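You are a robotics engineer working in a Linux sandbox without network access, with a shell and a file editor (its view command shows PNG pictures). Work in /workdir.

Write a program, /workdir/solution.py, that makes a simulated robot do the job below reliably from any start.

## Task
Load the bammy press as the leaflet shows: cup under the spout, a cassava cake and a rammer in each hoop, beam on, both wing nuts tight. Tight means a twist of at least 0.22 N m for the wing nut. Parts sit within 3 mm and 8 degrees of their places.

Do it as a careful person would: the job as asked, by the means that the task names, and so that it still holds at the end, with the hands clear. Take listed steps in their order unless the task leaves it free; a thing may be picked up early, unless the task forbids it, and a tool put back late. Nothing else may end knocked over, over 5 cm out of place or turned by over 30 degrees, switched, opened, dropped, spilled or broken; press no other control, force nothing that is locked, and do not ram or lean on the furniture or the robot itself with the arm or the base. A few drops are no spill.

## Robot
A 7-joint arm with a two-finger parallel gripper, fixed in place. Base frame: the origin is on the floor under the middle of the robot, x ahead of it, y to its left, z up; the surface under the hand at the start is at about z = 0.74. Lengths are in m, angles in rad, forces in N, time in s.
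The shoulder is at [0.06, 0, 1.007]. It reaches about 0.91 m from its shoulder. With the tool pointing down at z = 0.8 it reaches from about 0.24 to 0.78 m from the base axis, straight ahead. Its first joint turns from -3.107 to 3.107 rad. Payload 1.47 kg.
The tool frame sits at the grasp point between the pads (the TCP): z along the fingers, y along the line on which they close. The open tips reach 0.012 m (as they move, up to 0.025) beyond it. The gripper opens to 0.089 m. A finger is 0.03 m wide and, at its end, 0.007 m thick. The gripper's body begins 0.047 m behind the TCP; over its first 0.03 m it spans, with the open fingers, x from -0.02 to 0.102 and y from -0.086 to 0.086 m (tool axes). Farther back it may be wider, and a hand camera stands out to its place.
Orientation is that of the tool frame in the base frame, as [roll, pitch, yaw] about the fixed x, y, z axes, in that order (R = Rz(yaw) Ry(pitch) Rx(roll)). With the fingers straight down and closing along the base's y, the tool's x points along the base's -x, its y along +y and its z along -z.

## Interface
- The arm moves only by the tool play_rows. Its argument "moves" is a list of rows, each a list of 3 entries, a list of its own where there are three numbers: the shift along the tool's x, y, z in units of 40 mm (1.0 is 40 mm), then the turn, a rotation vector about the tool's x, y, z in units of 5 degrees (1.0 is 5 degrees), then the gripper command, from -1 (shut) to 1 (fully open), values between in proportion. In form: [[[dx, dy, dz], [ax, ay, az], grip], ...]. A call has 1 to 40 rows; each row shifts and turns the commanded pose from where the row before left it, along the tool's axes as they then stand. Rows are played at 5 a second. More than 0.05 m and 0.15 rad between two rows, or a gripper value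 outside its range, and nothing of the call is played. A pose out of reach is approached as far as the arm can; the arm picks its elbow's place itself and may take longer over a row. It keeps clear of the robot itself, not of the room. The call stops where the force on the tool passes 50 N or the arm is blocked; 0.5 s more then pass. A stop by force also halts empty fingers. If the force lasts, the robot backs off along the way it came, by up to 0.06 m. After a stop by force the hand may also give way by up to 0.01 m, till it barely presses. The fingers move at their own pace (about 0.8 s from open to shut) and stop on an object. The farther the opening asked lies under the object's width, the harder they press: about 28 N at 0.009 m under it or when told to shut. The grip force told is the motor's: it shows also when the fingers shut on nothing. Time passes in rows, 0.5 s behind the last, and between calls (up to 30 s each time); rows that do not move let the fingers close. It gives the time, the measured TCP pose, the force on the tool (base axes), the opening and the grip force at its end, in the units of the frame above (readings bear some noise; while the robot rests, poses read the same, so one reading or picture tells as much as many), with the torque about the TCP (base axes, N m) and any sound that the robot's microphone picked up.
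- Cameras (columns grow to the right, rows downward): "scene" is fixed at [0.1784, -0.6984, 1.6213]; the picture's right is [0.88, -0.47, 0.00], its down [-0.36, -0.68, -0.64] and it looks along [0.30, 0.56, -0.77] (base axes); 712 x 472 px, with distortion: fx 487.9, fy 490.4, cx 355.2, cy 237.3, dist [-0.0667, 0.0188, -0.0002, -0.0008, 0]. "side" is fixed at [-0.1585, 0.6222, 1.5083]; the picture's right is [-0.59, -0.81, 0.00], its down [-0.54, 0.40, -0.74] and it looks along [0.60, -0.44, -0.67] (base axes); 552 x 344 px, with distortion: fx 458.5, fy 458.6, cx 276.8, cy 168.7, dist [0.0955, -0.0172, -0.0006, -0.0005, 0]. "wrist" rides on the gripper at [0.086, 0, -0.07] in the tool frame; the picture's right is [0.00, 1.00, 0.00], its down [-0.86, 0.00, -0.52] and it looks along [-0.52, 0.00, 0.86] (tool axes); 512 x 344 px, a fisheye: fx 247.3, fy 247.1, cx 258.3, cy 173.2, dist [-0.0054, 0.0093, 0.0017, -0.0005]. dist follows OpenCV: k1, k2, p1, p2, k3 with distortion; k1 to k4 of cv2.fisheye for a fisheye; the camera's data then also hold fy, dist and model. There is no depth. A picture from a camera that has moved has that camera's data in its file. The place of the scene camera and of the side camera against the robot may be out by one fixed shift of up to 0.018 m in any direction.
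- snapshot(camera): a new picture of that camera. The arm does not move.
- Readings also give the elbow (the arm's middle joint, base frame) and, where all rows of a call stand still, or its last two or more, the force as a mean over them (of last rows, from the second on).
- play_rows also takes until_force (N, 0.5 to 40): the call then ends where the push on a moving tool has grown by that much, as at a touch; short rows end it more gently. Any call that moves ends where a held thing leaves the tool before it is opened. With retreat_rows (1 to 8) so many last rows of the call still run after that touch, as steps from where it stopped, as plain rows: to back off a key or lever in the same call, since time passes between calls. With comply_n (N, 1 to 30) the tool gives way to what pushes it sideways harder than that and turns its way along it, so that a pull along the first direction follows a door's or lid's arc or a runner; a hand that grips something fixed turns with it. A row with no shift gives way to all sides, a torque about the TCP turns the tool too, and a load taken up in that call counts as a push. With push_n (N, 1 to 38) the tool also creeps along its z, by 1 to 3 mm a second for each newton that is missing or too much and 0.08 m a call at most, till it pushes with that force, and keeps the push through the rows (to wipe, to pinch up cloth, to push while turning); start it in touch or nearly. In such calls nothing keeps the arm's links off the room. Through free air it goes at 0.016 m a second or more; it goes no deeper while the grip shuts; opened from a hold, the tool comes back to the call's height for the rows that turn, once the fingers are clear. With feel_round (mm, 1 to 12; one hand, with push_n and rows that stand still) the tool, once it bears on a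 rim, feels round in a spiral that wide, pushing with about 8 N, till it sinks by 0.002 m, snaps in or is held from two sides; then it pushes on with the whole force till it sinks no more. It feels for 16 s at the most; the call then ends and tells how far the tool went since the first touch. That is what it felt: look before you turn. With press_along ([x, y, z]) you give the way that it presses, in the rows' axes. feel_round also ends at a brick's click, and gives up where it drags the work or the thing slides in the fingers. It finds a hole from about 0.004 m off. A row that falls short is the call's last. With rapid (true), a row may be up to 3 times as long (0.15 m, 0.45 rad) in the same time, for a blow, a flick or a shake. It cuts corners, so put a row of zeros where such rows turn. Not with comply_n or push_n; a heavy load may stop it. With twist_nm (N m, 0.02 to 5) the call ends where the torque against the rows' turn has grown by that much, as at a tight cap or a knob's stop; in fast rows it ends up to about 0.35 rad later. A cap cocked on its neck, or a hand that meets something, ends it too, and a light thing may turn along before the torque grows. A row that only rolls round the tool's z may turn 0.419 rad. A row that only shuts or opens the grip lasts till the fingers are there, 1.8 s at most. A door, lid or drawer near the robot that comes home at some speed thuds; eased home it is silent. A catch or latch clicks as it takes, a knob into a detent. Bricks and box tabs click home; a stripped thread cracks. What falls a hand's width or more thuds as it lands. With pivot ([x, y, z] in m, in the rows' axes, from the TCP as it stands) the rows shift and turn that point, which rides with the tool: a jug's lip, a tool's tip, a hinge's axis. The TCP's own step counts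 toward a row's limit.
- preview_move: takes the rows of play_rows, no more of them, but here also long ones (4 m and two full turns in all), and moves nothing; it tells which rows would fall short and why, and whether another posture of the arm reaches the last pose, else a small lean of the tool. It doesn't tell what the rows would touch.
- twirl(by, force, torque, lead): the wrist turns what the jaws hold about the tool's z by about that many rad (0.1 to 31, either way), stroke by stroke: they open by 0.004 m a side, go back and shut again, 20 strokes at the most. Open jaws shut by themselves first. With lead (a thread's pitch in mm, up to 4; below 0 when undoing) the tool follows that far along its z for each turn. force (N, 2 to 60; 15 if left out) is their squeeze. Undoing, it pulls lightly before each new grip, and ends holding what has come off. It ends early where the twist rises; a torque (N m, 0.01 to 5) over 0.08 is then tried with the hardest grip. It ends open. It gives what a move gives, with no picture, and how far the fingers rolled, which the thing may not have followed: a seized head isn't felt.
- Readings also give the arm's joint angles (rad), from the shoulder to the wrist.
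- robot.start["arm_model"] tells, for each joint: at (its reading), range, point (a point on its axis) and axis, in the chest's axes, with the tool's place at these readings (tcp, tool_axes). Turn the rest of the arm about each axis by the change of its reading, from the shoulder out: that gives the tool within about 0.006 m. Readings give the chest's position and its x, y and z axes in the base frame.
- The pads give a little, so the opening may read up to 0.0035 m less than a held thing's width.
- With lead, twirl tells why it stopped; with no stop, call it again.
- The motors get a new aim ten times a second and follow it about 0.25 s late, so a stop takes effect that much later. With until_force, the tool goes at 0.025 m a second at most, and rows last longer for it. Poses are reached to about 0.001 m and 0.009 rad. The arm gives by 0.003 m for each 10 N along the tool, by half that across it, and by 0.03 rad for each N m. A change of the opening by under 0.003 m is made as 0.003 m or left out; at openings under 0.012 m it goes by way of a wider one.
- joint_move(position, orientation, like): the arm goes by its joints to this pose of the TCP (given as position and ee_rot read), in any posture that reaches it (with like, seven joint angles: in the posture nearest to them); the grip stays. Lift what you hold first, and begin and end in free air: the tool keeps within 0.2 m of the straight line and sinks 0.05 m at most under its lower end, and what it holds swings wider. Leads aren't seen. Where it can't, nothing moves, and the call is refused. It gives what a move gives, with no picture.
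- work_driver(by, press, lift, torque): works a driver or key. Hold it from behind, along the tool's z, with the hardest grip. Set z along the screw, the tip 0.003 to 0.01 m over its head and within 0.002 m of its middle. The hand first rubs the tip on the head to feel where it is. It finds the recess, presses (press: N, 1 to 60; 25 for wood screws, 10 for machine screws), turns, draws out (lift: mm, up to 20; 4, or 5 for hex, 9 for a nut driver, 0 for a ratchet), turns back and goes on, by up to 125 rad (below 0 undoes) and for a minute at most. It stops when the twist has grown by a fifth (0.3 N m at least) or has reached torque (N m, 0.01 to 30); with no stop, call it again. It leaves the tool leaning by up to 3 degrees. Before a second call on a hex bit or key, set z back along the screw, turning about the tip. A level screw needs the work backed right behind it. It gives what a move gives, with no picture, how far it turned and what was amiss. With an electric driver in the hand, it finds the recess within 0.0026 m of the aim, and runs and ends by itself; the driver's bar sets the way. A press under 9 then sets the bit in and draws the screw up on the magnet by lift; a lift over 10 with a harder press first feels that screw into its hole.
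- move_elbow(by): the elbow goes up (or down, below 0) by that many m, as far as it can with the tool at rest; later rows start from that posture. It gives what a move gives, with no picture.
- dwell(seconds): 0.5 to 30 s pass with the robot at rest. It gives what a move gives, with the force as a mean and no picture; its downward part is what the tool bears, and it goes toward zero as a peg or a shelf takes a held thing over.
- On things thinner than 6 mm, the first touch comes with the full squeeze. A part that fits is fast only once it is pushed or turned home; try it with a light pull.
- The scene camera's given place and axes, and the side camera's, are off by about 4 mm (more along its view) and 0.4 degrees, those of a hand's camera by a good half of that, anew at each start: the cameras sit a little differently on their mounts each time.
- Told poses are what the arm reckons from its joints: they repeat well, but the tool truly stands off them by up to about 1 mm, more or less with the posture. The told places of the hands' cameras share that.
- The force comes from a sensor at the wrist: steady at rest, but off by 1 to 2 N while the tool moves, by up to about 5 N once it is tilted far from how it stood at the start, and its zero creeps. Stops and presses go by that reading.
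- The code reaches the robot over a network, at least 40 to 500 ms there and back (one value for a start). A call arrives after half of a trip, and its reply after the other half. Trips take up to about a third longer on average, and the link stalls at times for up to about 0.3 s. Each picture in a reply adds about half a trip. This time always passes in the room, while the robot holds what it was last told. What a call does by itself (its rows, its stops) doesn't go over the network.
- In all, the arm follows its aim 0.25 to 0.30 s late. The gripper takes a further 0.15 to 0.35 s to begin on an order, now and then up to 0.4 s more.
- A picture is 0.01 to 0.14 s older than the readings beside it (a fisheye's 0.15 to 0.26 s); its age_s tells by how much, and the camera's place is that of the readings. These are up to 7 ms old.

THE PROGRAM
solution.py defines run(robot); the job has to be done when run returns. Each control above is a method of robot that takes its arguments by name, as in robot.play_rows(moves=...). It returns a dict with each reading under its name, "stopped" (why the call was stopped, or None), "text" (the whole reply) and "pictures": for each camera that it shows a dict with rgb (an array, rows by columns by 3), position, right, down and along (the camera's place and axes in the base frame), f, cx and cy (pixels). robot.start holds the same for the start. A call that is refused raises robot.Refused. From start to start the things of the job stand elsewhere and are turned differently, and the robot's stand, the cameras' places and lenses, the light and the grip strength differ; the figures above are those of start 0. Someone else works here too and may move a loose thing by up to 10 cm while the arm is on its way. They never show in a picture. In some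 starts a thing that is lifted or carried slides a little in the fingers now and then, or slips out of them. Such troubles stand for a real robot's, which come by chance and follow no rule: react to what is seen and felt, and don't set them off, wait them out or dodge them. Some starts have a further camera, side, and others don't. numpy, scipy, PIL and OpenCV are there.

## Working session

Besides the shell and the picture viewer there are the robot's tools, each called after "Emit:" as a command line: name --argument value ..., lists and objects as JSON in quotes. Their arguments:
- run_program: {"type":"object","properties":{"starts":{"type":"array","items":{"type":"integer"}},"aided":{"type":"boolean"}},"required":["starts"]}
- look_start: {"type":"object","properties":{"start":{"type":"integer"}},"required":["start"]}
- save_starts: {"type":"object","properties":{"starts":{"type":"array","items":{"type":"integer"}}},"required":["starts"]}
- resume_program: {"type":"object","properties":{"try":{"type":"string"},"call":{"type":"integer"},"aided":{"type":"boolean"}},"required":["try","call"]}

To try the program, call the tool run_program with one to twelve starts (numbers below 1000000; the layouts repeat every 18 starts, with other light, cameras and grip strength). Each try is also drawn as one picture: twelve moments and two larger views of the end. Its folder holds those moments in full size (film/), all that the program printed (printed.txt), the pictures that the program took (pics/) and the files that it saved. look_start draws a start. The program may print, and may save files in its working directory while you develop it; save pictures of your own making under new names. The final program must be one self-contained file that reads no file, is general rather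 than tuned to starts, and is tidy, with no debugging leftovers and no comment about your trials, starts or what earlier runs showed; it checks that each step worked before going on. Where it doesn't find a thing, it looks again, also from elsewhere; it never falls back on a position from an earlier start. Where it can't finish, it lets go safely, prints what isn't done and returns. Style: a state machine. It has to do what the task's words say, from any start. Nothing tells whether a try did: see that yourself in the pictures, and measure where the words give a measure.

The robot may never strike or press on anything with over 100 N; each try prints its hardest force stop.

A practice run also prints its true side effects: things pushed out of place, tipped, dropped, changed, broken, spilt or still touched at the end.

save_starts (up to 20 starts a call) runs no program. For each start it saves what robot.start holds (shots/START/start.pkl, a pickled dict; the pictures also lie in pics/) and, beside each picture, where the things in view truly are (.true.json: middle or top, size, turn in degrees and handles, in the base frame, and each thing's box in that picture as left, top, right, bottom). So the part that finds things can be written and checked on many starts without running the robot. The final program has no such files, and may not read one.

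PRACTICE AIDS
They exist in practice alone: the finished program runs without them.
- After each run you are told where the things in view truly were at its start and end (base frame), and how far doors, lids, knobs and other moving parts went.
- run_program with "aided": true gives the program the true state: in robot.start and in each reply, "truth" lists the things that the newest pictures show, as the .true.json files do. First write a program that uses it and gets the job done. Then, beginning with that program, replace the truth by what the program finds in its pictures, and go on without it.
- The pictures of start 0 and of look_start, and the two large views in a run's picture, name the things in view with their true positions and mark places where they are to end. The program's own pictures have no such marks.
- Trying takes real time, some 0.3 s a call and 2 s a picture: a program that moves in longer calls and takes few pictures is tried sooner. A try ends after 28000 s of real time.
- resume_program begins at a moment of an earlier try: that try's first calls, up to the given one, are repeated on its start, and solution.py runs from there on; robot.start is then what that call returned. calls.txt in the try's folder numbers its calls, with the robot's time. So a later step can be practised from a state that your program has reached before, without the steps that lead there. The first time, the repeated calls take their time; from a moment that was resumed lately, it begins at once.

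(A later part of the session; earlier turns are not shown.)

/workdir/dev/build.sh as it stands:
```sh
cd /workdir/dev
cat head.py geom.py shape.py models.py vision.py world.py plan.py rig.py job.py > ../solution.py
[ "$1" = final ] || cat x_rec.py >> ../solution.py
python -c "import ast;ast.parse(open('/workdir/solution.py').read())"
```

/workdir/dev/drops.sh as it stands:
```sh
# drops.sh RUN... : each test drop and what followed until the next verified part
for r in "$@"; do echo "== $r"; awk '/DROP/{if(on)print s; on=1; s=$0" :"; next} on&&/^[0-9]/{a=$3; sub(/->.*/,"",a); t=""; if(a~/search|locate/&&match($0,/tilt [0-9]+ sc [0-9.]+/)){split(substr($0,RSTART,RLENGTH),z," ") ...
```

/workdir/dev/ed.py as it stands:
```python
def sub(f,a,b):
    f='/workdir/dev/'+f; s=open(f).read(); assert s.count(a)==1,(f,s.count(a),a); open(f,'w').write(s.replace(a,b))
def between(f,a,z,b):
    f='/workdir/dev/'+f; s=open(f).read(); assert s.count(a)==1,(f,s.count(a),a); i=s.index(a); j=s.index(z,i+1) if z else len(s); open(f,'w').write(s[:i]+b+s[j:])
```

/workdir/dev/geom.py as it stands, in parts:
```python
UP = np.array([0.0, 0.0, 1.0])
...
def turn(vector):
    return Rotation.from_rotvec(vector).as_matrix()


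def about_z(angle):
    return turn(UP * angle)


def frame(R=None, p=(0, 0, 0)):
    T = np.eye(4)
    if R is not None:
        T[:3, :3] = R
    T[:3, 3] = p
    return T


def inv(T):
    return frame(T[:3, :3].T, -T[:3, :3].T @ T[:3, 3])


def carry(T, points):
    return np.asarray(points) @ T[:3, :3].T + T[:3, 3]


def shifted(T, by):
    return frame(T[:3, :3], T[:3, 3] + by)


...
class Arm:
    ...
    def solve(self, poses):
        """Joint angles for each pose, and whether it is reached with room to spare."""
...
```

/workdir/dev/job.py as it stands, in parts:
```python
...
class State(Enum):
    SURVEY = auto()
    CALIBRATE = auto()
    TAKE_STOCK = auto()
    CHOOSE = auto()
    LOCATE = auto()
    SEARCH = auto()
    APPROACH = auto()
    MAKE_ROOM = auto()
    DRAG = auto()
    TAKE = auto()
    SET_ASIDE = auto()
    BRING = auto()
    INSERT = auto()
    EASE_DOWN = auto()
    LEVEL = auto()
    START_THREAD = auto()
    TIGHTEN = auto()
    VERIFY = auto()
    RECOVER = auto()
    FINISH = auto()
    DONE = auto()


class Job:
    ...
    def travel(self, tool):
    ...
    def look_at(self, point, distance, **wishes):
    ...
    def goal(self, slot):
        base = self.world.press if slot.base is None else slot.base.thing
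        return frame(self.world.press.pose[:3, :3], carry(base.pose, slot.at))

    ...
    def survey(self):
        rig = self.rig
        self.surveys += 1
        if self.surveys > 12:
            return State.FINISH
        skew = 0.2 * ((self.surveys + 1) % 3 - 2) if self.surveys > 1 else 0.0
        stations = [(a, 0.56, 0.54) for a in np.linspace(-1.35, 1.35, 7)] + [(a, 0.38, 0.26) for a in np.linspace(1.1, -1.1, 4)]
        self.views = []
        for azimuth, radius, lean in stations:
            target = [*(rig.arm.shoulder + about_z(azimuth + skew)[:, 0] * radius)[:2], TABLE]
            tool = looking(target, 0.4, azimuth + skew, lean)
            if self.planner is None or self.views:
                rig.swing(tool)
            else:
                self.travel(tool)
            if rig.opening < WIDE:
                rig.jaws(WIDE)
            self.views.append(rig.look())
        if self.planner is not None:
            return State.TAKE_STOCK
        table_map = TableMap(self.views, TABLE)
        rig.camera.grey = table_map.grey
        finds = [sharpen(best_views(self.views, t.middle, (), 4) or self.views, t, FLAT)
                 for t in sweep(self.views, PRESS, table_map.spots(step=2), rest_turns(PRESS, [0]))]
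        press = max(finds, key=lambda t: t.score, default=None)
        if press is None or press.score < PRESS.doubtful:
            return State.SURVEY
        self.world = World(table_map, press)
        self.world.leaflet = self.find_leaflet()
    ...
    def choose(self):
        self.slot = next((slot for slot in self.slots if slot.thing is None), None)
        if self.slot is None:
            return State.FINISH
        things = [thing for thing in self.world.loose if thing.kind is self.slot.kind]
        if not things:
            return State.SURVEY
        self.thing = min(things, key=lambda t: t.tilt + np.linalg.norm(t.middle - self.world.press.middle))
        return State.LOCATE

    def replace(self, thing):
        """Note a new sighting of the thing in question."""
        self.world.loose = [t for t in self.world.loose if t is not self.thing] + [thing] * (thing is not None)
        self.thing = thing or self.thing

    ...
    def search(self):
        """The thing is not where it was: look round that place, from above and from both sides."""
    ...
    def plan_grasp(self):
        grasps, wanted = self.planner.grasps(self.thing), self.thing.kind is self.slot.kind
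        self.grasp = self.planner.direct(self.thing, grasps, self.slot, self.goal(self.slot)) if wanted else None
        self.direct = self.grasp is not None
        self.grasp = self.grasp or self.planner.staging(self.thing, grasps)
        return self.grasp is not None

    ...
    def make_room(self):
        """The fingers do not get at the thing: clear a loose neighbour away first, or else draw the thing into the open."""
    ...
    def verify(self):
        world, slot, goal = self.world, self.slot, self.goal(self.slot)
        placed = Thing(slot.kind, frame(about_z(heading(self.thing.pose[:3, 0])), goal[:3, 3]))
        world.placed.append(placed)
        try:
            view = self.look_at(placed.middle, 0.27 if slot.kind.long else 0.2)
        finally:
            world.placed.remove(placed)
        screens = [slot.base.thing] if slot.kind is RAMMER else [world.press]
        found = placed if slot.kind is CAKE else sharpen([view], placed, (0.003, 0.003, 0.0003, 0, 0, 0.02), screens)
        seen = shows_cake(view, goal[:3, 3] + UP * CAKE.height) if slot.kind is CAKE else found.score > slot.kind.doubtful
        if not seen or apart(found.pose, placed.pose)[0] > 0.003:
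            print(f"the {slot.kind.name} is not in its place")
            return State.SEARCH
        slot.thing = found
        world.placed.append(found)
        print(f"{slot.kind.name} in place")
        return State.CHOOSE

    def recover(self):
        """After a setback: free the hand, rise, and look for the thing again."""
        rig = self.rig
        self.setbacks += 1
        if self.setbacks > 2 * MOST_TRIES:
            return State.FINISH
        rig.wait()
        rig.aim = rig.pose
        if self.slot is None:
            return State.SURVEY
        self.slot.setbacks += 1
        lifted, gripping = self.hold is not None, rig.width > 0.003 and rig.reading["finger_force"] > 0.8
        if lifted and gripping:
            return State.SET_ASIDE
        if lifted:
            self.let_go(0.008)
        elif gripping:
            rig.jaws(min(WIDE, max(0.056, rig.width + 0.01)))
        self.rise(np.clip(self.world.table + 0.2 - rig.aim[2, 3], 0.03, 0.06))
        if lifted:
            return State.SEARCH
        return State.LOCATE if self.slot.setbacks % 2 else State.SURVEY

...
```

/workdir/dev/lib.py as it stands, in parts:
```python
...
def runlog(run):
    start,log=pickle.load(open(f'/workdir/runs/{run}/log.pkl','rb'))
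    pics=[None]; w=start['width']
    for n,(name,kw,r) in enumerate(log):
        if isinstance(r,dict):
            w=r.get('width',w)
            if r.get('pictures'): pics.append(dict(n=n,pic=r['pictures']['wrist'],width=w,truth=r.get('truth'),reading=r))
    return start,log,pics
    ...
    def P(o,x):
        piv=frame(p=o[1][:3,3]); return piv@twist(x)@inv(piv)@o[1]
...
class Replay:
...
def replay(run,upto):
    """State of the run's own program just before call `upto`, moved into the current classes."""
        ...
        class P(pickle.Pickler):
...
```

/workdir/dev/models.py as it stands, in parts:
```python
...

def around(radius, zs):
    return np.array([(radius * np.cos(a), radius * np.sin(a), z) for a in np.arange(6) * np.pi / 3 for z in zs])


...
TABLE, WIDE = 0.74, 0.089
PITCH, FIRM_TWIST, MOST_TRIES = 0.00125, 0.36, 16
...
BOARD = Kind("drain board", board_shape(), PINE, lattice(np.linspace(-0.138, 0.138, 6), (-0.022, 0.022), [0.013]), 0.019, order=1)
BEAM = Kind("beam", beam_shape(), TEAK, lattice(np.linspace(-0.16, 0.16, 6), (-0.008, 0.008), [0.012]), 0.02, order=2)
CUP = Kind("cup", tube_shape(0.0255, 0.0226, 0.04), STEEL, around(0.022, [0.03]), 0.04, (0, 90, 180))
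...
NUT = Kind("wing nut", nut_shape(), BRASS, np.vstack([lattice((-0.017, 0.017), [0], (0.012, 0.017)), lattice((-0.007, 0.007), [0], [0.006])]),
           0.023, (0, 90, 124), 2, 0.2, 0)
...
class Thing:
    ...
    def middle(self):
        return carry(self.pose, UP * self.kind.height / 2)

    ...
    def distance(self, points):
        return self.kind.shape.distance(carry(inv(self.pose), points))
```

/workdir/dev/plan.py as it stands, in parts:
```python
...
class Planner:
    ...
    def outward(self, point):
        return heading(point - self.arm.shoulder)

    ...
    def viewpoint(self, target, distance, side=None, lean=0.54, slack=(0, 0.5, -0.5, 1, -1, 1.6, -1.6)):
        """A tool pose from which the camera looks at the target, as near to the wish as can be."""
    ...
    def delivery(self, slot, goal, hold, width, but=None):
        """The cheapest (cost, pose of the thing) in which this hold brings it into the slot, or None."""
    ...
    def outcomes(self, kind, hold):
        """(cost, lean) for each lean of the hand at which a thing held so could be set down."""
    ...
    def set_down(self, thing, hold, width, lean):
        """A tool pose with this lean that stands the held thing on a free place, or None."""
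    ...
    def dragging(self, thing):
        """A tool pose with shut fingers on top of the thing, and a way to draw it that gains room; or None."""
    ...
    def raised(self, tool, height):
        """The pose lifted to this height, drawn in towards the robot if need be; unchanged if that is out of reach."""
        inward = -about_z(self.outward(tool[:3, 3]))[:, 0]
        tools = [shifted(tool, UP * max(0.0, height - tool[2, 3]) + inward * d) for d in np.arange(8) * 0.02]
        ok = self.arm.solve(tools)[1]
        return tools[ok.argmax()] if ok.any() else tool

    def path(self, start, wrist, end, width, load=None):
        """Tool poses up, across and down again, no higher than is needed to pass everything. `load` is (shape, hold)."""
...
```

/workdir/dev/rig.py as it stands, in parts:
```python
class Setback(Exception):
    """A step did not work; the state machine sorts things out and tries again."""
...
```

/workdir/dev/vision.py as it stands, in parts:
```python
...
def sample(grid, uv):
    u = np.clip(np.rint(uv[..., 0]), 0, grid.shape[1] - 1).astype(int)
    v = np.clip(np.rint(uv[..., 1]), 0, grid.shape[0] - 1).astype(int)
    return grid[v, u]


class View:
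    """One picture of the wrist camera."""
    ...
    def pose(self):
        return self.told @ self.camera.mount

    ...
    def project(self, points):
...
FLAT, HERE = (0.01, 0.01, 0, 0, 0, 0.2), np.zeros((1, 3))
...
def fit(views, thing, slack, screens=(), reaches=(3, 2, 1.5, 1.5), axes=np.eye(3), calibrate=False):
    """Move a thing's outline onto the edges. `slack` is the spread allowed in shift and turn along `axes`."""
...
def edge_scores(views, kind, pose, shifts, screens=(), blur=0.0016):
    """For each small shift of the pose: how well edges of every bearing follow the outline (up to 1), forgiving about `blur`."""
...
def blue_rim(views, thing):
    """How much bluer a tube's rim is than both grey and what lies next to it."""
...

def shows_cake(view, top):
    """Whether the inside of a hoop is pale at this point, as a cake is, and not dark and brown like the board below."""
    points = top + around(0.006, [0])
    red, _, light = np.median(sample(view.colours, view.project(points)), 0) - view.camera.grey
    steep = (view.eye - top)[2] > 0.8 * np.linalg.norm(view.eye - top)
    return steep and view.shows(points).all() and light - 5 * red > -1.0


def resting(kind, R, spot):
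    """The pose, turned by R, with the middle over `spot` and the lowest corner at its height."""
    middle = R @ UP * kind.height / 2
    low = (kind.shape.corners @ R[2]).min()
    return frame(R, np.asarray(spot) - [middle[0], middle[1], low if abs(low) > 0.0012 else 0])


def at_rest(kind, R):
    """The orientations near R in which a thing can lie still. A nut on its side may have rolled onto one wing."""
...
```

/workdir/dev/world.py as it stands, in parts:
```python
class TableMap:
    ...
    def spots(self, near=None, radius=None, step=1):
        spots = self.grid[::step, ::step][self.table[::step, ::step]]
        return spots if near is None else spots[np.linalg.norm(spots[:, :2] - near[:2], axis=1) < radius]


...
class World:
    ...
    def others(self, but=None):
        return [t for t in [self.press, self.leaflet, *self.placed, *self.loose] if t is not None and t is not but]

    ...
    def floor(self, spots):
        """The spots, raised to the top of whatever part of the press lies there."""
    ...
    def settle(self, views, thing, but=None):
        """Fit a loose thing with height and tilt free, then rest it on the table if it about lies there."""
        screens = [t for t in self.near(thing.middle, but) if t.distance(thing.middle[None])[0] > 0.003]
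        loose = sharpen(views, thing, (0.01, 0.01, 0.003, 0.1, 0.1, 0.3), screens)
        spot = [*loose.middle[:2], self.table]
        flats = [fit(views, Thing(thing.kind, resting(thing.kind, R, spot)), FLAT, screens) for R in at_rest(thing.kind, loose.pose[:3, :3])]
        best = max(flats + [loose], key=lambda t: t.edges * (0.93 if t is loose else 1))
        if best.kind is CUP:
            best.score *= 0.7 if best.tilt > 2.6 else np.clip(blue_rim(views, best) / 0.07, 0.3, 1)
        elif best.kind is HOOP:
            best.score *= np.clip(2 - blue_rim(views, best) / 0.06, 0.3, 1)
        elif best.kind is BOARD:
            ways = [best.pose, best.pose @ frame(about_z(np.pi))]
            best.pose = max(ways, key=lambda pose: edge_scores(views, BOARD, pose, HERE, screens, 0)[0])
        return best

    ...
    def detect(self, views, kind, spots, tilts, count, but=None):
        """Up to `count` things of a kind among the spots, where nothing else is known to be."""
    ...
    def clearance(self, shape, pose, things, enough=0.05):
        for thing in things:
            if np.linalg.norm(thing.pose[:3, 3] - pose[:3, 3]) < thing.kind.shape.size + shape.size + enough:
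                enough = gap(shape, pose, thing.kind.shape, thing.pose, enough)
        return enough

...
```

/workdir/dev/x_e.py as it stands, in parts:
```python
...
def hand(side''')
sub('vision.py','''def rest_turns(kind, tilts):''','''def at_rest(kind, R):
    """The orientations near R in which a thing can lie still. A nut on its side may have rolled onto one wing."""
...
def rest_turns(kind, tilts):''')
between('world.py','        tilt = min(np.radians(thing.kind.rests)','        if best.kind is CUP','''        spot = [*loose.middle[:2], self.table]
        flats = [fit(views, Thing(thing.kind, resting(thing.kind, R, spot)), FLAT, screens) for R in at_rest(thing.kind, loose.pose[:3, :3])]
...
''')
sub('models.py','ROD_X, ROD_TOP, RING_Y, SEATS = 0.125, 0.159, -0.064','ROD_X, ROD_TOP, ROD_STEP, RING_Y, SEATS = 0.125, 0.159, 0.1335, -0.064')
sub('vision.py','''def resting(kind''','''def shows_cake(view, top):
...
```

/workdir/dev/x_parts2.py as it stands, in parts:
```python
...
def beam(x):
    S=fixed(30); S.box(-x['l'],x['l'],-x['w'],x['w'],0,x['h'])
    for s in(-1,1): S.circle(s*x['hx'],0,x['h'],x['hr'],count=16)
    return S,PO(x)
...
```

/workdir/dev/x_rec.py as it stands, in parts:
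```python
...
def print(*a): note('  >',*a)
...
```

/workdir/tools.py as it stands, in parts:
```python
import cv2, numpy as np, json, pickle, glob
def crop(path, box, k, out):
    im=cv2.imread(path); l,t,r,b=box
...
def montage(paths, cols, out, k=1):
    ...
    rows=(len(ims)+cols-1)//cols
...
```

```bash
cd /workdir/dev; cat > /tmp/e.py <<'E'
from ed import *
sub('models.py','''def around(radius, zs):
    return np.array([(radius * np.cos(a), radius * np.sin(a), z) for a in np.arange(6) * np.pi / 3 for z in zs])
''','''def around(radius, zs, count=6):
    return np.array([(radius * np.cos(a), radius * np.sin(a), z) for a in np.arange(count) * 2 * np.pi / count for z in zs])
''')
sub('vision.py','''def shows_cake(view, top):''','''def mouth_merit(views, pose):
    """How well a lying cup has its mouth at this end: by its edges, and by a glimpse of the blue rim."""
    rim = carry(pose, around(0.025, [CUP.height - 0.0005], 24))
    blues = [view.camera.grey[1] - sample(view.colours, view.project(rim))[:, 1] for view in views]
    return edge_scores(views, CUP, pose, HERE, (), 0)[0] + 2 * np.percentile(blues, 95)


def shows_cake(view, top):''')
sub('world.py','''            best.score *= 0.7 if best.tilt > 2.6 else np.clip(blue_rim(views, best) / 0.07, 0.3, 1)
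''','''            best.score *= 0.75 if best.tilt > 0.7 else np.clip(blue_rim(views, best) / 0.07, 0.3, 1)
            flipped = best.pose @ frame(turn([np.pi, 0, 0]), UP * CUP.height)
            if 0.7 < best.tilt < 2.4 and mouth_merit(views, flipped) > mouth_merit(views, best.pose) + 0.015:
                best.pose = flipped
''')
sub('job.py','''        if self.surveys > 12:
''','''        if self.surveys > 6:
''')
sub('job.py','''        print(f"{slot.kind.name} in place")
''','''        self.surveys = 0
        print(f"{slot.kind.name} in place")
''')
sub('job.py','''        if self.slot is None:
            return State.FINISH
        things''','''        if self.slot is None:
            return State.INSPECT
        things''')
sub('job.py','''    RECOVER = auto()
''','''    INSPECT = auto()
    RECOVER = auto()
''')
sub('job.py','''    def recover(self):''','''    def inspect(self):
        """A last look at the parts that are not hidden under the beam."""
        world = self.world
        view = self.look_at(world.press.middle, 0.3, lean=0.8)
        for slot in self.slots:
            if slot.kind in (CUP, BOARD, BEAM, NUT):
                screens = [thing for thing in [world.press] + world.placed if thing is not slot.thing]
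                if fit([view], slot.thing, (0.001, 0.001, 0.0003, 0, 0, 0.05), screens).edges < 0.15:
                    print(f"the {slot.kind.name} is no longer seen in its place")
                    slot.thing = None
        return State.FINISH

    def recover(self):''')
sub('job.py','''        if self.planner is not None:
            self.look_at(self.world.press.middle, 0.35, lean=0.8)
''','''        if self.planner is not None:
            self.travel(self.planner.raised(rig.aim, self.world.table + 0.35))
''')
E
PYTHONPATH=. python3 /tmp/e.py; cat > x_t.py <<'E'
from lib import *
for s,n,idx in ((31,71,(22,23,24)),(28,73,(22,23,24))):
    job,log,pics=replay(f'028_start{s}',n); w=job.world
    V=[View(pics[i]['pic'],pics[i]['width'],job.rig.camera) for i in idx]
    last=job.thing.middle
    print([(t.middle,t.pose[:3,2],t.score) for t in w.detect(V,CUP,w.floor(w.map.spots(last,0.25)),CUP.rests,2)])
E
python3 x_t.py; grep -ah 'turned to' ../runs/02[078]_*/trace.txt | awk '{print $6}' | sort | uniq -c | tr '\n' ' '
```

```text
[(array([0.3965, 0.2177, 0.765 ]), array([-0.8117,  0.584 ,  0.    ]), np.float64(0.5788750160906316))]
[(array([ 0.3572, -0.5585,  0.7648]), array([0.8195, 0.5731, 0.    ]), np.float64(0.512013865375898))]
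      3 0.36       1 0.37       3 0.38       1 0.39       1 0.40       4 0.41       2 0.42       1 0.43       5 0.44       4 0.45       3 0.46       5 0.47       3 0.48       6 0.49       4 0.50       1 0.51       4 0.52       2 0.53       1 0.55       1 0.57 
```

```bash
cd /workdir/dev; cat > x_fuzz.py <<'E'
"""x_fuzz.py RUN seed0 n : the planner alone on shuffled layouts"""
from lib import *
run,s0,n=sys.argv[1],int(sys.argv[2]),int(sys.argv[3])
start,log,pics=runlog(run)
import re
call=int(re.search(r'^(\d+) p\d+ locate',open(f'/workdir/runs/{run}/trace.txt').read(),re.M)[1])
def sim(seed):
    job,_,_=replay(run,call); w,P=job.world,job.planner; rng=np.random.default_rng(seed); old=w.loose; w.loose=[]
    if sum(t.kind is NUT for t in old)<2: old.append(copy([t for t in old if t.kind is NUT][0]))
    for t in old:
        for k in range(500):
            sp=[*(t.middle[:2]+rng.uniform(-1,1,2)*(0.05 if t.kind.long else 0.09)),w.table]
            R=about_z(rng.uniform(-0.35,0.35)+np.pi*rng.integers(2) if t.kind.long else rng.uniform(0,6.3))@t.pose[:3,:3]
            pose=resting(t.kind,R,sp); r=np.linalg.norm(pose[:2,3]-P.arm.shoulder[:2])
            inside=min(o.distance(np.array([sp])+UP*0.006)[0] for o in w.others())
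            if (0.2 if t.kind.long else 0.27)<r<0.83 and inside>0.005 and w.clearance(t.kind.shape,pose,w.others())>0.004 and carry(inv(w.press.pose),sp)[1]<0.17: break
        w.loose.append(Thing(t.kind,pose,0.7,0.7))
    at=[job.rig.aim,0.0]; notes=[]
    def go(tool,width,load=None,what=''):
        if tool is None: raise Setback('no view '+what)
        if P.path(at[0],at[1],tool,width,load) is None: raise Setback('no way '+what)
        at[:]=tool,P.arm.solve(tool)[0][0][6]
    for slot in job.slots:
        job.slot=slot; state=job.choose(); 
        while slot.thing is None:
            slot.tries+=1; t=job.thing; k=t.kind
            if slot.tries>MOST_TRIES: return notes+['FAIL %s %s r%.2f'%(k.name,(carry(inv(w.press.pose),t.middle)*1000).round(),np.linalg.norm(t.middle[:2]-P.arm.shoulder[:2]))]
            try:
                go(P.viewpoint(t.middle,0.27 if k.long else 0.2,side=P.outward(t.middle)+(0.5,0,0,-0.5)[slot.tries%4]),WIDE,None,'locate')
                if not job.plan_grasp():
                    if job.make_room() is State.DRAG:
                        d=P.dragging(t)
                        if d is None: raise Setback('nodrag')
                        go(shifted(d[0],UP*0.02),0.0,None,'drag'); job.replace(Thing(k,shifted(t.pose,d[1]*0.5))); notes.append('drag '+k.name)
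                    else: notes.append('room '+k.name)
                    continue
                g=job.grasp; go(shifted(g.tool,UP*0.045),WIDE,None,'approach'); job.replace(None); load=(k.shape,g.hold)
                try:
                    if job.direct:
                        o=P.delivery(slot,job.goal(slot),g.hold,g.width); go(shifted(o[1]@inv(g.hold),UP*(slot.entry+0.02)),g.width,load,'bring')
                        slot.thing=Thing(k,o[1]); w.placed.append(slot.thing); at[0]=shifted(at[0],UP*0.02)
                        go(P.viewpoint(slot.thing.middle,0.27 if k.long else 0.2),g.width+0.008,None,'verify')
                    else:
                        tool=next((x for x in (P.set_down(t,g.hold,g.width,l) for _,l in P.outcomes(k,g.hold)) if x is not None))
                        go(shifted(tool,UP*0.025),g.width,load,'aside'); pose=tool@g.hold; R=at_rest(k,pose[:3,:3])[0]
                        job.replace(Thing(k,resting(k,R,[*Thing(k,pose).middle[:2],w.table]))); at[0]=shifted(tool,UP*0.045)
                        if k is not slot.kind: job.choose()
                except Setback:
                    if slot.thing is None: w.loose.append(t)
                    raise
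            except Setback as e: notes.append(f'{e} {k.name}')
    return notes
from collections import Counter
for seed in range(s0,s0+n):
    t0=time.time(); print(run,seed,dict(Counter(sim(seed))),'%.0fs'%(time.time()-t0),flush=True)
E
(for r in 027_start6 027_start8 027_start15; do python3 x_fuzz.py $r 0 4; done > /tmp/f1.txt 2>&1 &) ; for r in 027_start3 027_start12 027_start9; do timeout 550 python3 x_fuzz.py $r 0 4; done > /tmp/f2.txt 2>&1 & sleep 560; cat /tmp/f1.txt /tmp/f2.txt
```

```text
027_start6 0 {} 89s
027_start6 1 {} 34s
027_start6 2 {} 31s
027_start6 3 {} 29s
027_start8 0 {} 89s
027_start8 1 {} 31s
027_start8 2 {} 25s
027_start8 3 {} 26s
027_start15 0 {} 98s
027_start15 1 {} 35s
027_start15 2 {} 30s
027_start3 0 {} 82s
027_start3 1 {} 31s
027_start3 2 {} 31s
027_start3 3 {} 30s
027_start12 0 {} 96s
027_start12 1 {} 31s
027_start12 2 {} 30s
027_start12 3 {} 30s
027_start9 0 {} 125s
027_start9 1 {} 32s
027_start9 2 {} 31s
```

```bash
cd /workdir/dev; sh build.sh; (for r in 027_start6 027_start8 027_start15 027_start3 027_start12 027_start9; do python3 x_fuzz.py $r 4 14; done > /tmp/f1.txt 2>&1 &)
```

```text
(no output)
```

Emit:
run_program --starts '[36,37,38,39,40,41,42,43,44,45,46,47]' --aided true

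```text
start 36: the simulator could not run this start; take another

start 37: the program ran to its end; ended at 1517 s after 641 calls; force stops 0; side effects: none; picture: runs/029_start37/film.png
truly, at the start (base frame, m): enamel drip cup middle [0.572, -0.177, 0.76], turned 170.0 degrees; drain board middle [0.264, 0.21, 0.749], turned -84.0 degrees; press beam middle [0.31, -0.163, 0.75], turned -85.0 degrees; steel hoop middle [0.441, 0.314, 0.758], turned -41.0 degrees; cassava cake middle [0.483, 0.553, 0.75], turned -172.0 degrees; wooden rammer middle [0.608, -0.086, 0.758], turned -4.0 degrees; steel hoop middle [0.556, 0.363, 0.758], turned -27.0 degrees; cassava cake middle [0.246, 0.427, 0.75], turned 80.0 degrees; wooden rammer middle [0.416, -0.19, 0.758], turned 46.0 degrees; steel hoop middle [0.366, 0.203, 0.758], turned -169.0 degrees; cassava cake middle [0.324, 0.567, 0.75], turned -68.0 degrees; wooden rammer middle [0.575, -0.288, 0.758], turned 178.0 degrees; wing nut middle [0.672, -0.284, 0.749], turned -104.0 degrees; wing nut middle [0.673, -0.375, 0.749], turned -135.0 degrees
truly, at the end (base frame, m): enamel drip cup middle [0.431, 0.05, 0.772], turned -176.0 degrees; drain board middle [0.481, 0.05, 0.807], turned -90.0 degrees; press beam middle [0.495, 0.051, 0.879], turned -90.0 degrees; steel hoop middle [0.496, 0.121, 0.83], turned -26.0 degrees; cassava cake middle [0.497, 0.121, 0.822], turned 167.0 degrees; wooden rammer middle [0.496, 0.051, 0.85], turned 12.0 degrees; steel hoop middle [0.496, -0.02, 0.83], turned 4.0 degrees; cassava cake middle [0.495, 0.051, 0.822], turned 19.0 degrees; wooden rammer middle [0.497, 0.121, 0.85], turned 107.0 degrees; steel hoop middle [0.496, 0.051, 0.83], turned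 11.0 degrees; cassava cake middle [0.496, -0.02, 0.822], turned -169.0 degrees; wooden rammer middle [0.496, -0.02, 0.85], turned 179.0 degrees; wing nut middle [0.495, 0.175, 0.9], turned 166.0 degrees; wing nut middle [0.495, -0.075, 0.9], turned -174.0 degrees; leaflet middle [0.77, -0.029, 0.873], turned -92.0 degrees
['  > the press is loaded']

start 38: the program ran to its end; ended at 1342 s after 630 calls; force stops 0; side effects: none; picture: runs/029_start38/film.png
truly, at the start (base frame, m): enamel drip cup middle [0.392, 0.206, 0.76], turned -89.0 degrees; drain board middle [0.225, 0.345, 0.749], turned -47.0 degrees; press beam middle [0.676, 0.196, 0.75], turned -131.0 degrees; steel hoop middle [0.305, 0.608, 0.758], turned -86.0 degrees; cassava cake middle [0.013, 0.558, 0.75], turned 163.0 degrees; wooden rammer middle [0.486, 0.004, 0.758], turned -58.0 degrees; steel hoop middle [0.469, 0.563, 0.758], turned -144.0 degrees; cassava cake middle [0.19, 0.501, 0.75], turned -47.0 degrees; wooden rammer middle [0.69, 0.048, 0.758], turned -131.0 degrees; steel hoop middle [0.108, 0.509, 0.758], turned 44.0 degrees; cassava cake middle [0.101, 0.775, 0.75], turned 29.0 degrees; wooden rammer middle [0.5, 0.113, 0.758], turned 148.0 degrees; wing nut middle [0.751, 0.149, 0.749], turned -60.0 degrees; wing nut middle [0.584, 0.418, 0.749], turned 107.0 degrees
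truly, at the end (base frame, m): enamel drip cup middle [0.411, 0.34, 0.772], turned -74.0 degrees; drain board middle [0.447, 0.375, 0.807], turned -45.0 degrees; press beam middle [0.456, 0.386, 0.879], turned 135.0 degrees; steel hoop middle [0.408, 0.436, 0.83], turned -176.0 degrees; cassava cake middle [0.407, 0.436, 0.822], turned 155.0 degrees; wooden rammer middle [0.408, 0.436, 0.85], turned 17.0 degrees; steel hoop middle [0.458, 0.386, 0.83], turned 169.0 degrees; cassava cake middle [0.459, 0.386, 0.822], turned -83.0 degrees; wooden rammer middle [0.508, 0.336, 0.85], turned -114.0 degrees; steel hoop middle [0.507, 0.337, 0.83], turned 59.0 degrees; cassava cake middle [0.508, 0.336, 0.822], turned -25.0 degrees; wooden rammer middle [0.458, 0.386, 0.85], turned 178.0 degrees; wing nut middle [0.544, 0.297, 0.9], turned -115.0 degrees; wing nut middle [0.368, 0.474, 0.9], turned -89.0 degrees; leaflet middle [0.657, 0.583, 0.873], turned -46.0 degrees
['  > the press is loaded']

start 39: the program ran to its end; ended at 1891 s after 927 calls; force stops 0; side effects: none; picture: runs/029_start39/film.png
truly, at the start (base frame, m): enamel drip cup middle [0.734, -0.102, 0.76], turned -82.0 degrees; drain board middle [0.412, 0.158, 0.749], turned -97.0 degrees; press beam middle [0.399, -0.21, 0.75], turned -88.0 degrees; steel hoop middle [0.429, 0.522, 0.758], turned 138.0 degrees; cassava cake middle [0.606, 0.526, 0.75], turned 69.0 degrees; wooden rammer middle [0.329, -0.216, 0.758], turned -106.0 degrees; steel hoop middle [0.38, 0.407, 0.758], turned 6.0 degrees; cassava cake middle [0.661, 0.24, 0.75], turned -153.0 degrees; wooden rammer middle [0.76, -0.44, 0.758], turned 1.0 degrees; steel hoop middle [0.527, 0.236, 0.758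], turned 42.0 degrees; cassava cake middle [0.723, 0.433, 0.75], turned 105.0 degrees; wooden rammer middle [0.647, -0.328, 0.758], turned 84.0 degrees; wing nut middle [0.475, -0.104, 0.749], turned 116.0 degrees; wing nut middle [0.498, -0.347, 0.749], turned -110.0 degrees
truly, at the end (base frame, m): enamel drip cup middle [0.531, 0.0, 0.772], turned -51.0 degrees; drain board middle [0.581, 0.0, 0.807], turned -90.0 degrees; press beam middle [0.595, -0.001, 0.879], turned 90.0 degrees; steel hoop middle [0.596, -0.071, 0.83], turned 154.0 degrees; cassava cake middle [0.596, -0.07, 0.822], turned -20.0 degrees; wooden rammer middle [0.596, 0.069, 0.85], turned -23.0 degrees; steel hoop middle [0.595, 0.069, 0.83], turned 45.0 degrees; cassava cake middle [0.595, 0.0, 0.822], turned -171.0 degrees; wooden rammer middle [0.597, -0.07, 0.85], turned 48.0 degrees; steel hoop middle [0.596, 0.0, 0.83], turned 42.0 degrees; cassava cake middle [0.596, 0.068, 0.822], turned 97.0 degrees; wooden rammer middle [0.596, 0.0, 0.85], turned 178.0 degrees; wing nut middle [0.595, 0.125, 0.9], turned 42.0 degrees; wing nut middle [0.595, -0.125, 0.9], turned 5.0 degrees
['  > the press is loaded']

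start 40: the simulator could not run this start; take another

start 41: the simulator could not run this start; take another

start 42: the program ran to its end; ended at 1108 s after 637 calls; force stops 0; side effects: none; picture: runs/029_start42/film.png
truly, at the start (base frame, m): enamel drip cup middle [0.619, -0.106, 0.76], turned -55.0 degrees; drain board middle [0.26, 0.008, 0.749], turned -93.0 degrees; press beam middle [0.267, -0.411, 0.75], turned 106.0 degrees; steel hoop middle [0.608, 0.164, 0.758], turned -152.0 degrees; cassava cake middle [0.29, 0.31, 0.75], turned -118.0 degrees; wooden rammer middle [0.624, -0.442, 0.758], turned -93.0 degrees; steel hoop middle [0.422, 0.079, 0.758], turned 162.0 degrees; cassava cake middle [0.712, 0.261, 0.75], turned 126.0 degrees; wooden rammer middle [0.653, -0.643, 0.758], turned -133.0 degrees; steel hoop middle [0.571, 0.07, 0.758], turned 81.0 degrees; cassava cake middle [0.436, 0.387, 0.75], turned -112.0 degrees; wooden rammer middle [0.495, -0.609, 0.758], turned -88.0 degrees; wing nut middle [0.469, -0.5, 0.749], turned -32.0 degrees; wing nut middle [0.535, -0.457, 0.749], turned -127.0 degrees
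truly, at the end (base frame, m): enamel drip cup middle [0.431, -0.151, 0.772], turned -40.0 degrees; drain board middle [0.481, -0.151, 0.807], turned -90.0 degrees; press beam middle [0.495, -0.151, 0.879], turned 90.0 degrees; steel hoop middle [0.495, -0.221, 0.83], turned 133.0 degrees; cassava cake middle [0.494, -0.081, 0.822], turned 138.0 degrees; wooden rammer middle [0.496, -0.152, 0.85], turned -63.0 degrees; steel hoop middle [0.495, -0.081, 0.83], turned 102.0 degrees; cassava cake middle [0.496, -0.151, 0.822], turned 96.0 degrees; wooden rammer middle [0.495, -0.221, 0.85], turned -123.0 degrees; steel hoop middle [0.496, -0.151, 0.83], turned 35.0 degrees; cassava cake middle [0.496, -0.221, 0.822], turned 158.0 degrees; wooden rammer middle [0.495, -0.081, 0.85], turned -61.0 degrees; wing nut middle [0.469, -0.5, 0.749], turned -32.0 degrees; wing nut middle [0.535, -0.457, 0.749], turned -127.0 degrees; leaflet middle [0.792, -0.175, 0.873], turned -91.0 degrees
['  > not done: wing nut, wing nut']

start 43: the program ran to its end; ended at 2037 s after 959 calls; force stops 0; side effects: none; picture: runs/029_start43/film.png
truly, at the start (base frame, m): enamel drip cup middle [0.35, -0.263, 0.76], turned -1.0 degrees; drain board middle [0.287, 0.11, 0.749], turned -96.0 degrees; press beam middle [0.289, -0.295, 0.75], turned -91.0 degrees; steel hoop middle [0.58, 0.011, 0.758], turned -59.0 degrees; cassava cake middle [0.681, 0.184, 0.75], turned 100.0 degrees; wooden rammer middle [0.227, -0.332, 0.758], turned -111.0 degrees; steel hoop middle [0.288, 0.337, 0.758], turned -149.0 degrees; cassava cake middle [0.543, 0.263, 0.752], turned -14.0 degrees; wooden rammer middle [0.664, -0.43, 0.758], turned 55.0 degrees; steel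 hoop middle [0.527, 0.432, 0.758], turned -109.0 degrees; cassava cake middle [0.741, 0.27, 0.75], turned 144.0 degrees; wooden rammer middle [0.398, -0.48, 0.758], turned -136.0 degrees; wing nut middle [0.495, -0.379, 0.749], turned 67.0 degrees; wing nut middle [0.596, -0.154, 0.749], turned 111.0 degrees; green cutting mat middle [0.46, 0.31, 0.742], turned -90.0 degrees
truly, at the end (base frame, m): enamel drip cup middle [0.432, -0.1, 0.772], turned 14.0 degrees; drain board middle [0.482, -0.1, 0.807], turned -90.0 degrees; press beam middle [0.496, -0.099, 0.879], turned -90.0 degrees; steel hoop middle [0.497, -0.1, 0.83], turned -37.0 degrees; cassava cake middle [0.497, -0.1, 0.822], turned 63.0 degrees; wooden rammer middle [0.497, -0.1, 0.85], turned -69.0 degrees; steel hoop middle [0.497, -0.03, 0.83], turned 37.0 degrees; cassava cake middle [0.498, -0.03, 0.822], turned -4.0 degrees; wooden rammer middle [0.498, -0.029, 0.85], turned 55.0 degrees; steel hoop middle [0.496, -0.169, 0.83], turned 146.0 degrees; cassava cake middle [0.496, -0.168, 0.822], turned 79.0 degrees; wooden rammer middle [0.496, -0.17, 0.85], turned -107.0 degrees; wing nut middle [0.495, -0.225, 0.9], turned -177.0 degrees; wing nut middle [0.495, 0.025, 0.9], turned -145.0 degrees; leaflet middle [0.745, -0.122, 0.873], turned -85.0 degrees
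['  > the press is loaded']

start 44: the program ran to its end; ended at 1529 s after 790 calls; force stops 0; side effects: none; picture: runs/029_start44/film.png
truly, at the start (base frame, m): enamel drip cup middle [0.292, 0.297, 0.76], turned 126.0 degrees; drain board middle [0.091, 0.432, 0.749], turned -42.0 degrees; press beam middle [0.535, -0.006, 0.75], turned 137.0 degrees; steel hoop middle [0.292, 0.609, 0.758], turned 17.0 degrees; cassava cake middle [0.366, 0.641, 0.75], turned 63.0 degrees; wooden rammer middle [0.832, 0.227, 0.758], turned -25.0 degrees; steel hoop middle [0.245, 0.536, 0.758], turned -170.0 degrees; cassava cake middle [-0.03, 0.645, 0.75], turned 138.0 degrees; wooden rammer middle [0.429, 0.225, 0.758], turned 164.0 degrees; steel hoop middle [0.232, 0.804, 0.758], turned -39.0 degrees; cassava cake middle [0.141, 0.816, 0.75], turned -112.0 degrees; wooden rammer middle [0.733, 0.267, 0.758], turned -43.0 degrees; wing nut middle [0.61, 0.187, 0.749], turned 24.0 degrees; wing nut middle [0.693, 0.02, 0.749], turned -13.0 degrees
truly, at the end (base frame, m): enamel drip cup middle [0.411, 0.341, 0.772], turned 126.0 degrees; drain board middle [0.446, 0.375, 0.807], turned -45.0 degrees; press beam middle [0.457, 0.386, 0.879], turned 135.0 degrees; steel hoop middle [0.407, 0.435, 0.83], turned -73.0 degrees; cassava cake middle [0.456, 0.386, 0.822], turned 50.0 degrees; wooden rammer middle [0.506, 0.336, 0.85], turned -31.0 degrees; steel hoop middle [0.456, 0.386, 0.83], turned 145.0 degrees; cassava cake middle [0.506, 0.337, 0.822], turned 34.0 degrees; wooden rammer middle [0.457, 0.386, 0.85], turned 165.0 degrees; steel hoop middle [0.506, 0.336, 0.83], turned -12.0 degrees; cassava cake middle [0.407, 0.436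, 0.822], turned -100.0 degrees; wooden rammer middle [0.407, 0.436, 0.85], turned 17.0 degrees; wing nut middle [0.368, 0.474, 0.9], turned 133.0 degrees; wing nut middle [0.544, 0.297, 0.9], turned 63.0 degrees
['  > the press is loaded']

start 45: the program ran to its end; ended at 1233 s after 643 calls; force stops 0; side effects: none; picture: runs/029_start45/film.png
truly, at the start (base frame, m): enamel drip cup middle [0.228, -0.349, 0.76], turned 6.0 degrees; drain board middle [0.25, 0.311, 0.749], turned 93.0 degrees; press beam middle [0.291, -0.177, 0.75], turned -90.0 degrees; steel hoop middle [0.311, 0.109, 0.758], turned -154.0 degrees; cassava cake middle [0.638, 0.435, 0.75], turned -105.0 degrees; wooden rammer middle [0.495, -0.385, 0.758], turned 47.0 degrees; steel hoop middle [0.621, 0.105, 0.758], turned 3.0 degrees; cassava cake middle [0.586, 0.186, 0.75], turned -11.0 degrees; wooden rammer middle [0.353, -0.307, 0.758], turned -150.0 degrees; steel hoop middle [0.4, 0.297, 0.758], turned -82.0 degrees; cassava cake middle [0.491, 0.312, 0.75], turned -133.0 degrees; wooden rammer middle [0.374, -0.233, 0.758], turned 44.0 degrees; wing nut middle [0.684, -0.316, 0.749], turned 106.0 degrees; wing nut middle [0.452, -0.276, 0.749], turned -28.0 degrees
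truly, at the end (base frame, m): enamel drip cup middle [0.432, 0.0, 0.772], turned 36.0 degrees; drain board middle [0.481, 0.001, 0.807], turned -90.0 degrees; press beam middle [0.495, 0.0, 0.879], turned 90.0 degrees; steel hoop middle [0.497, 0.072, 0.83], turned -124.0 degrees; cassava cake middle [0.497, -0.068, 0.822], turned -179.0 degrees; wooden rammer middle [0.497, -0.068, 0.85], turned 62.0 degrees; steel hoop middle [0.496, 0.002, 0.83], turned -27.0 degrees; cassava cake middle [0.496, 0.003, 0.822], turned 7.0 degrees; wooden rammer middle [0.497, 0.072, 0.85], turned -73.0 degrees; steel hoop middle [0.497, -0.069, 0.83], turned -67.0 degrees; cassava cake middle [0.496, 0.073, 0.822], turned -140.0 degrees; wooden rammer middle [0.497, 0.002, 0.85], turned 74.0 degrees; wing nut middle [0.495, -0.125, 0.9], turned -174.0 degrees; wing nut middle [0.495, 0.125, 0.9], turned -124.0 degrees; leaflet middle [0.778, -0.04, 0.873], turned -87.0 degrees
['  > the press is loaded']

start 46: the program ran to its end; ended at 1688 s after 738 calls; force stops 0; side effects: none; picture: runs/029_start46/film.png
truly, at the start (base frame, m): enamel drip cup middle [0.284, -0.614, 0.76], turned 172.0 degrees; drain board middle [0.357, -0.121, 0.749], turned -135.0 degrees; press beam middle [0.07, -0.579, 0.75], turned -118.0 degrees; steel hoop middle [0.64, -0.312, 0.758], turned -110.0 degrees; cassava cake middle [0.754, -0.311, 0.75], turned 46.0 degrees; wooden rammer middle [0.099, -0.383, 0.758], turned -3.0 degrees; steel hoop middle [0.516, 0.073, 0.758], turned -158.0 degrees; cassava cake middle [0.745, -0.226, 0.75], turned 57.0 degrees; wooden rammer middle [0.176, -0.275, 0.758], turned 53.0 degrees; steel hoop middle [0.549, -0.243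, 0.758], turned 98.0 degrees; cassava cake middle [0.591, 0.109, 0.75], turned 52.0 degrees; wooden rammer middle [0.016, -0.412, 0.758], turned 105.0 degrees; wing nut middle [0.28, -0.705, 0.749], turned 126.0 degrees; wing nut middle [0.243, -0.752, 0.749], turned -66.0 degrees
truly, at the end (base frame, m): enamel drip cup middle [0.34, -0.341, 0.772], turned -155.0 degrees; drain board middle [0.376, -0.375, 0.807], turned -135.0 degrees; press beam middle [0.386, -0.386, 0.879], turned -135.0 degrees; steel hoop middle [0.436, -0.336, 0.83], turned -64.0 degrees; cassava cake middle [0.386, -0.386, 0.822], turned 36.0 degrees; wooden rammer middle [0.436, -0.337, 0.85], turned 71.0 degrees; steel hoop middle [0.337, -0.435, 0.83], turned 82.0 degrees; cassava cake middle [0.437, -0.337, 0.822], turned 79.0 degrees; wooden rammer middle [0.386, -0.385, 0.85], turned 68.0 degrees; steel hoop middle [0.386, -0.385, 0.83], turned 8.0 degrees; cassava cake middle [0.337, -0.434, 0.822], turned -79.0 degrees; wooden rammer middle [0.337, -0.436, 0.85], turned 118.0 degrees; wing nut middle [0.474, -0.297, 0.9], turned 162.0 degrees; wing nut middle [0.297, -0.474, 0.9], turned 145.0 degrees; leaflet middle [0.601, -0.579, 0.873], turned -132.0 degrees
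['  > finish: the arm fell short']

start 47: the program ran to its end; ended at 1382 s after 693 calls; force stops 0; side effects: none; picture: runs/029_start47/film.png
truly, at the start (base frame, m): enamel drip cup middle [0.67, -0.164, 0.76], turned -136.0 degrees; drain board middle [0.359, 0.138, 0.749], turned 88.0 degrees; press beam middle [0.355, -0.395, 0.75], turned 94.0 degrees; steel hoop middle [0.49, 0.162, 0.758], turned -8.0 degrees; cassava cake middle [0.529, 0.487, 0.75], turned -144.0 degrees; wooden rammer middle [0.367, -0.118, 0.758], turned -45.0 degrees; steel hoop middle [0.346, 0.439, 0.758], turned 123.0 degrees; cassava cake middle [0.671, 0.203, 0.75], turned -31.0 degrees; wooden rammer middle [0.624, -0.518, 0.758], turned -84.0 degrees; steel hoop middle [0.655, 0.284, 0.758], turned 115.0 degrees; cassava cake middle [0.487, 0.232, 0.75], turned 92.0 degrees; wooden rammer middle [0.636, -0.315, 0.758], turned 8.0 degrees; wing nut middle [0.726, -0.367, 0.749], turned -60.0 degrees; wing nut middle [0.479, -0.313, 0.749], turned 47.0 degrees
truly, at the end (base frame, m): enamel drip cup middle [0.482, -0.05, 0.772], turned -122.0 degrees; drain board middle [0.531, -0.05, 0.807], turned -90.0 degrees; press beam middle [0.545, -0.05, 0.879], turned 90.0 degrees; steel hoop middle [0.545, -0.049, 0.83], turned -98.0 degrees; cassava cake middle [0.546, -0.119, 0.822], turned 122.0 degrees; wooden rammer middle [0.546, -0.048, 0.85], turned -32.0 degrees; steel hoop middle [0.546, -0.12, 0.83], turned 7.0 degrees; cassava cake middle [0.545, -0.049, 0.822], turned -47.0 degrees; wooden rammer middle [0.546, -0.12, 0.85], turned -67.0 degrees; steel hoop middle [0.546, 0.02, 0.83], turned 161.0 degrees; cassava cake middle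 [0.547, 0.02, 0.822], turned 102.0 degrees; wooden rammer middle [0.546, 0.02, 0.85], turned 64.0 degrees; wing nut middle [0.545, -0.175, 0.9], turned -165.0 degrees; wing nut middle [0.545, 0.075, 0.9], turned -139.0 degrees
['  > the press is loaded']
```

```bash
cd /workdir; ps aux | grep -E "python|fuzz" | grep -v grep; cat /tmp/f1.txt | tail -30; ls; ls dev; wc -l dev/*.py
```

```text
027_start15 9 {} 28s
027_start15 10 {} 32s
027_start15 11 {} 28s
027_start15 12 {} 27s
027_start15 13 {} 28s
027_start15 14 {} 31s
027_start15 15 {} 27s
027_start15 16 {} 31s
027_start15 17 {} 27s
027_start3 4 {} 25s
027_start3 5 {} 25s
027_start3 6 {} 23s
027_start3 7 {} 26s
027_start3 8 {} 24s
027_start3 9 {} 25s
027_start3 10 {} 26s
027_start3 11 {} 26s
027_start3 12 {} 27s
027_start3 13 {} 28s
027_start3 14 {} 30s
027_start3 15 {} 28s
027_start3 16 {} 29s
027_start3 17 {} 30s
027_start12 4 {} 30s
027_start12 5 {} 27s
027_start12 6 {} 30s
027_start12 7 {} 32s
027_start12 8 {} 34s
027_start12 9 {} 36s
027_start12 10 {} 37s
dev
pics
runs
shots
solution.py
start0
tools.py
v
base.py
build.sh
cam0.py
drops.sh
ed.py
geom.py
head.py
job.py
kin.py
lib.py
models.py
odd.sh
plan.py
press.pkl
rig.py
shape.py
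tr.sh
vision.py
world.py
x_cake.py
x_col.py
x_cons.py
x_det.py
x_dims.py
x_drops.py
x_e.py
x_fuzz.py
x_hand.py
x_harness.py
x_held.py
x_l.py
x_model0.py
x_nut.py
x_nut2.py
x_ortho.py
x_parts.py
x_parts2.py
x_press.py
x_rec.py
x_resume.py
x_s15.py
x_slide.py
x_stock.py
x_stress.py
x_t.py
    20 dev/base.py
    19 dev/cam0.py
     4 dev/ed.py
    98 dev/geom.py
    12 dev/head.py
   586 dev/job.py
   100 dev/kin.py
   107 dev/lib.py
   140 dev/models.py
   281 dev/plan.py
   105 dev/rig.py
    92 dev/shape.py
   307 dev/vision.py
   147 dev/world.py
    33 dev/x_cake.py
    28 dev/x_col.py
    19 dev/x_cons.py
    20 dev/x_det.py
    62 dev/x_dims.py
    17 dev/x_drops.py
   188 dev/x_e.py
    55 dev/x_fuzz.py
     7 dev/x_hand.py
    44 dev/x_harness.py
    16 dev/x_held.py
     9 dev/x_l.py
     1 dev/x_model0.py
    11 dev/x_nut.py
    11 dev/x_nut2.py
     9 dev/x_ortho.py
    14 dev/x_parts.py
    45 dev/x_parts2.py
    21 dev/x_press.py
    70 dev/x_rec.py
    25 dev/x_resume.py
     9 dev/x_s15.py
    14 dev/x_slide.py
    15 dev/x_stock.py
    21 dev/x_stress.py
     6 dev/x_t.py
  2788 total
```

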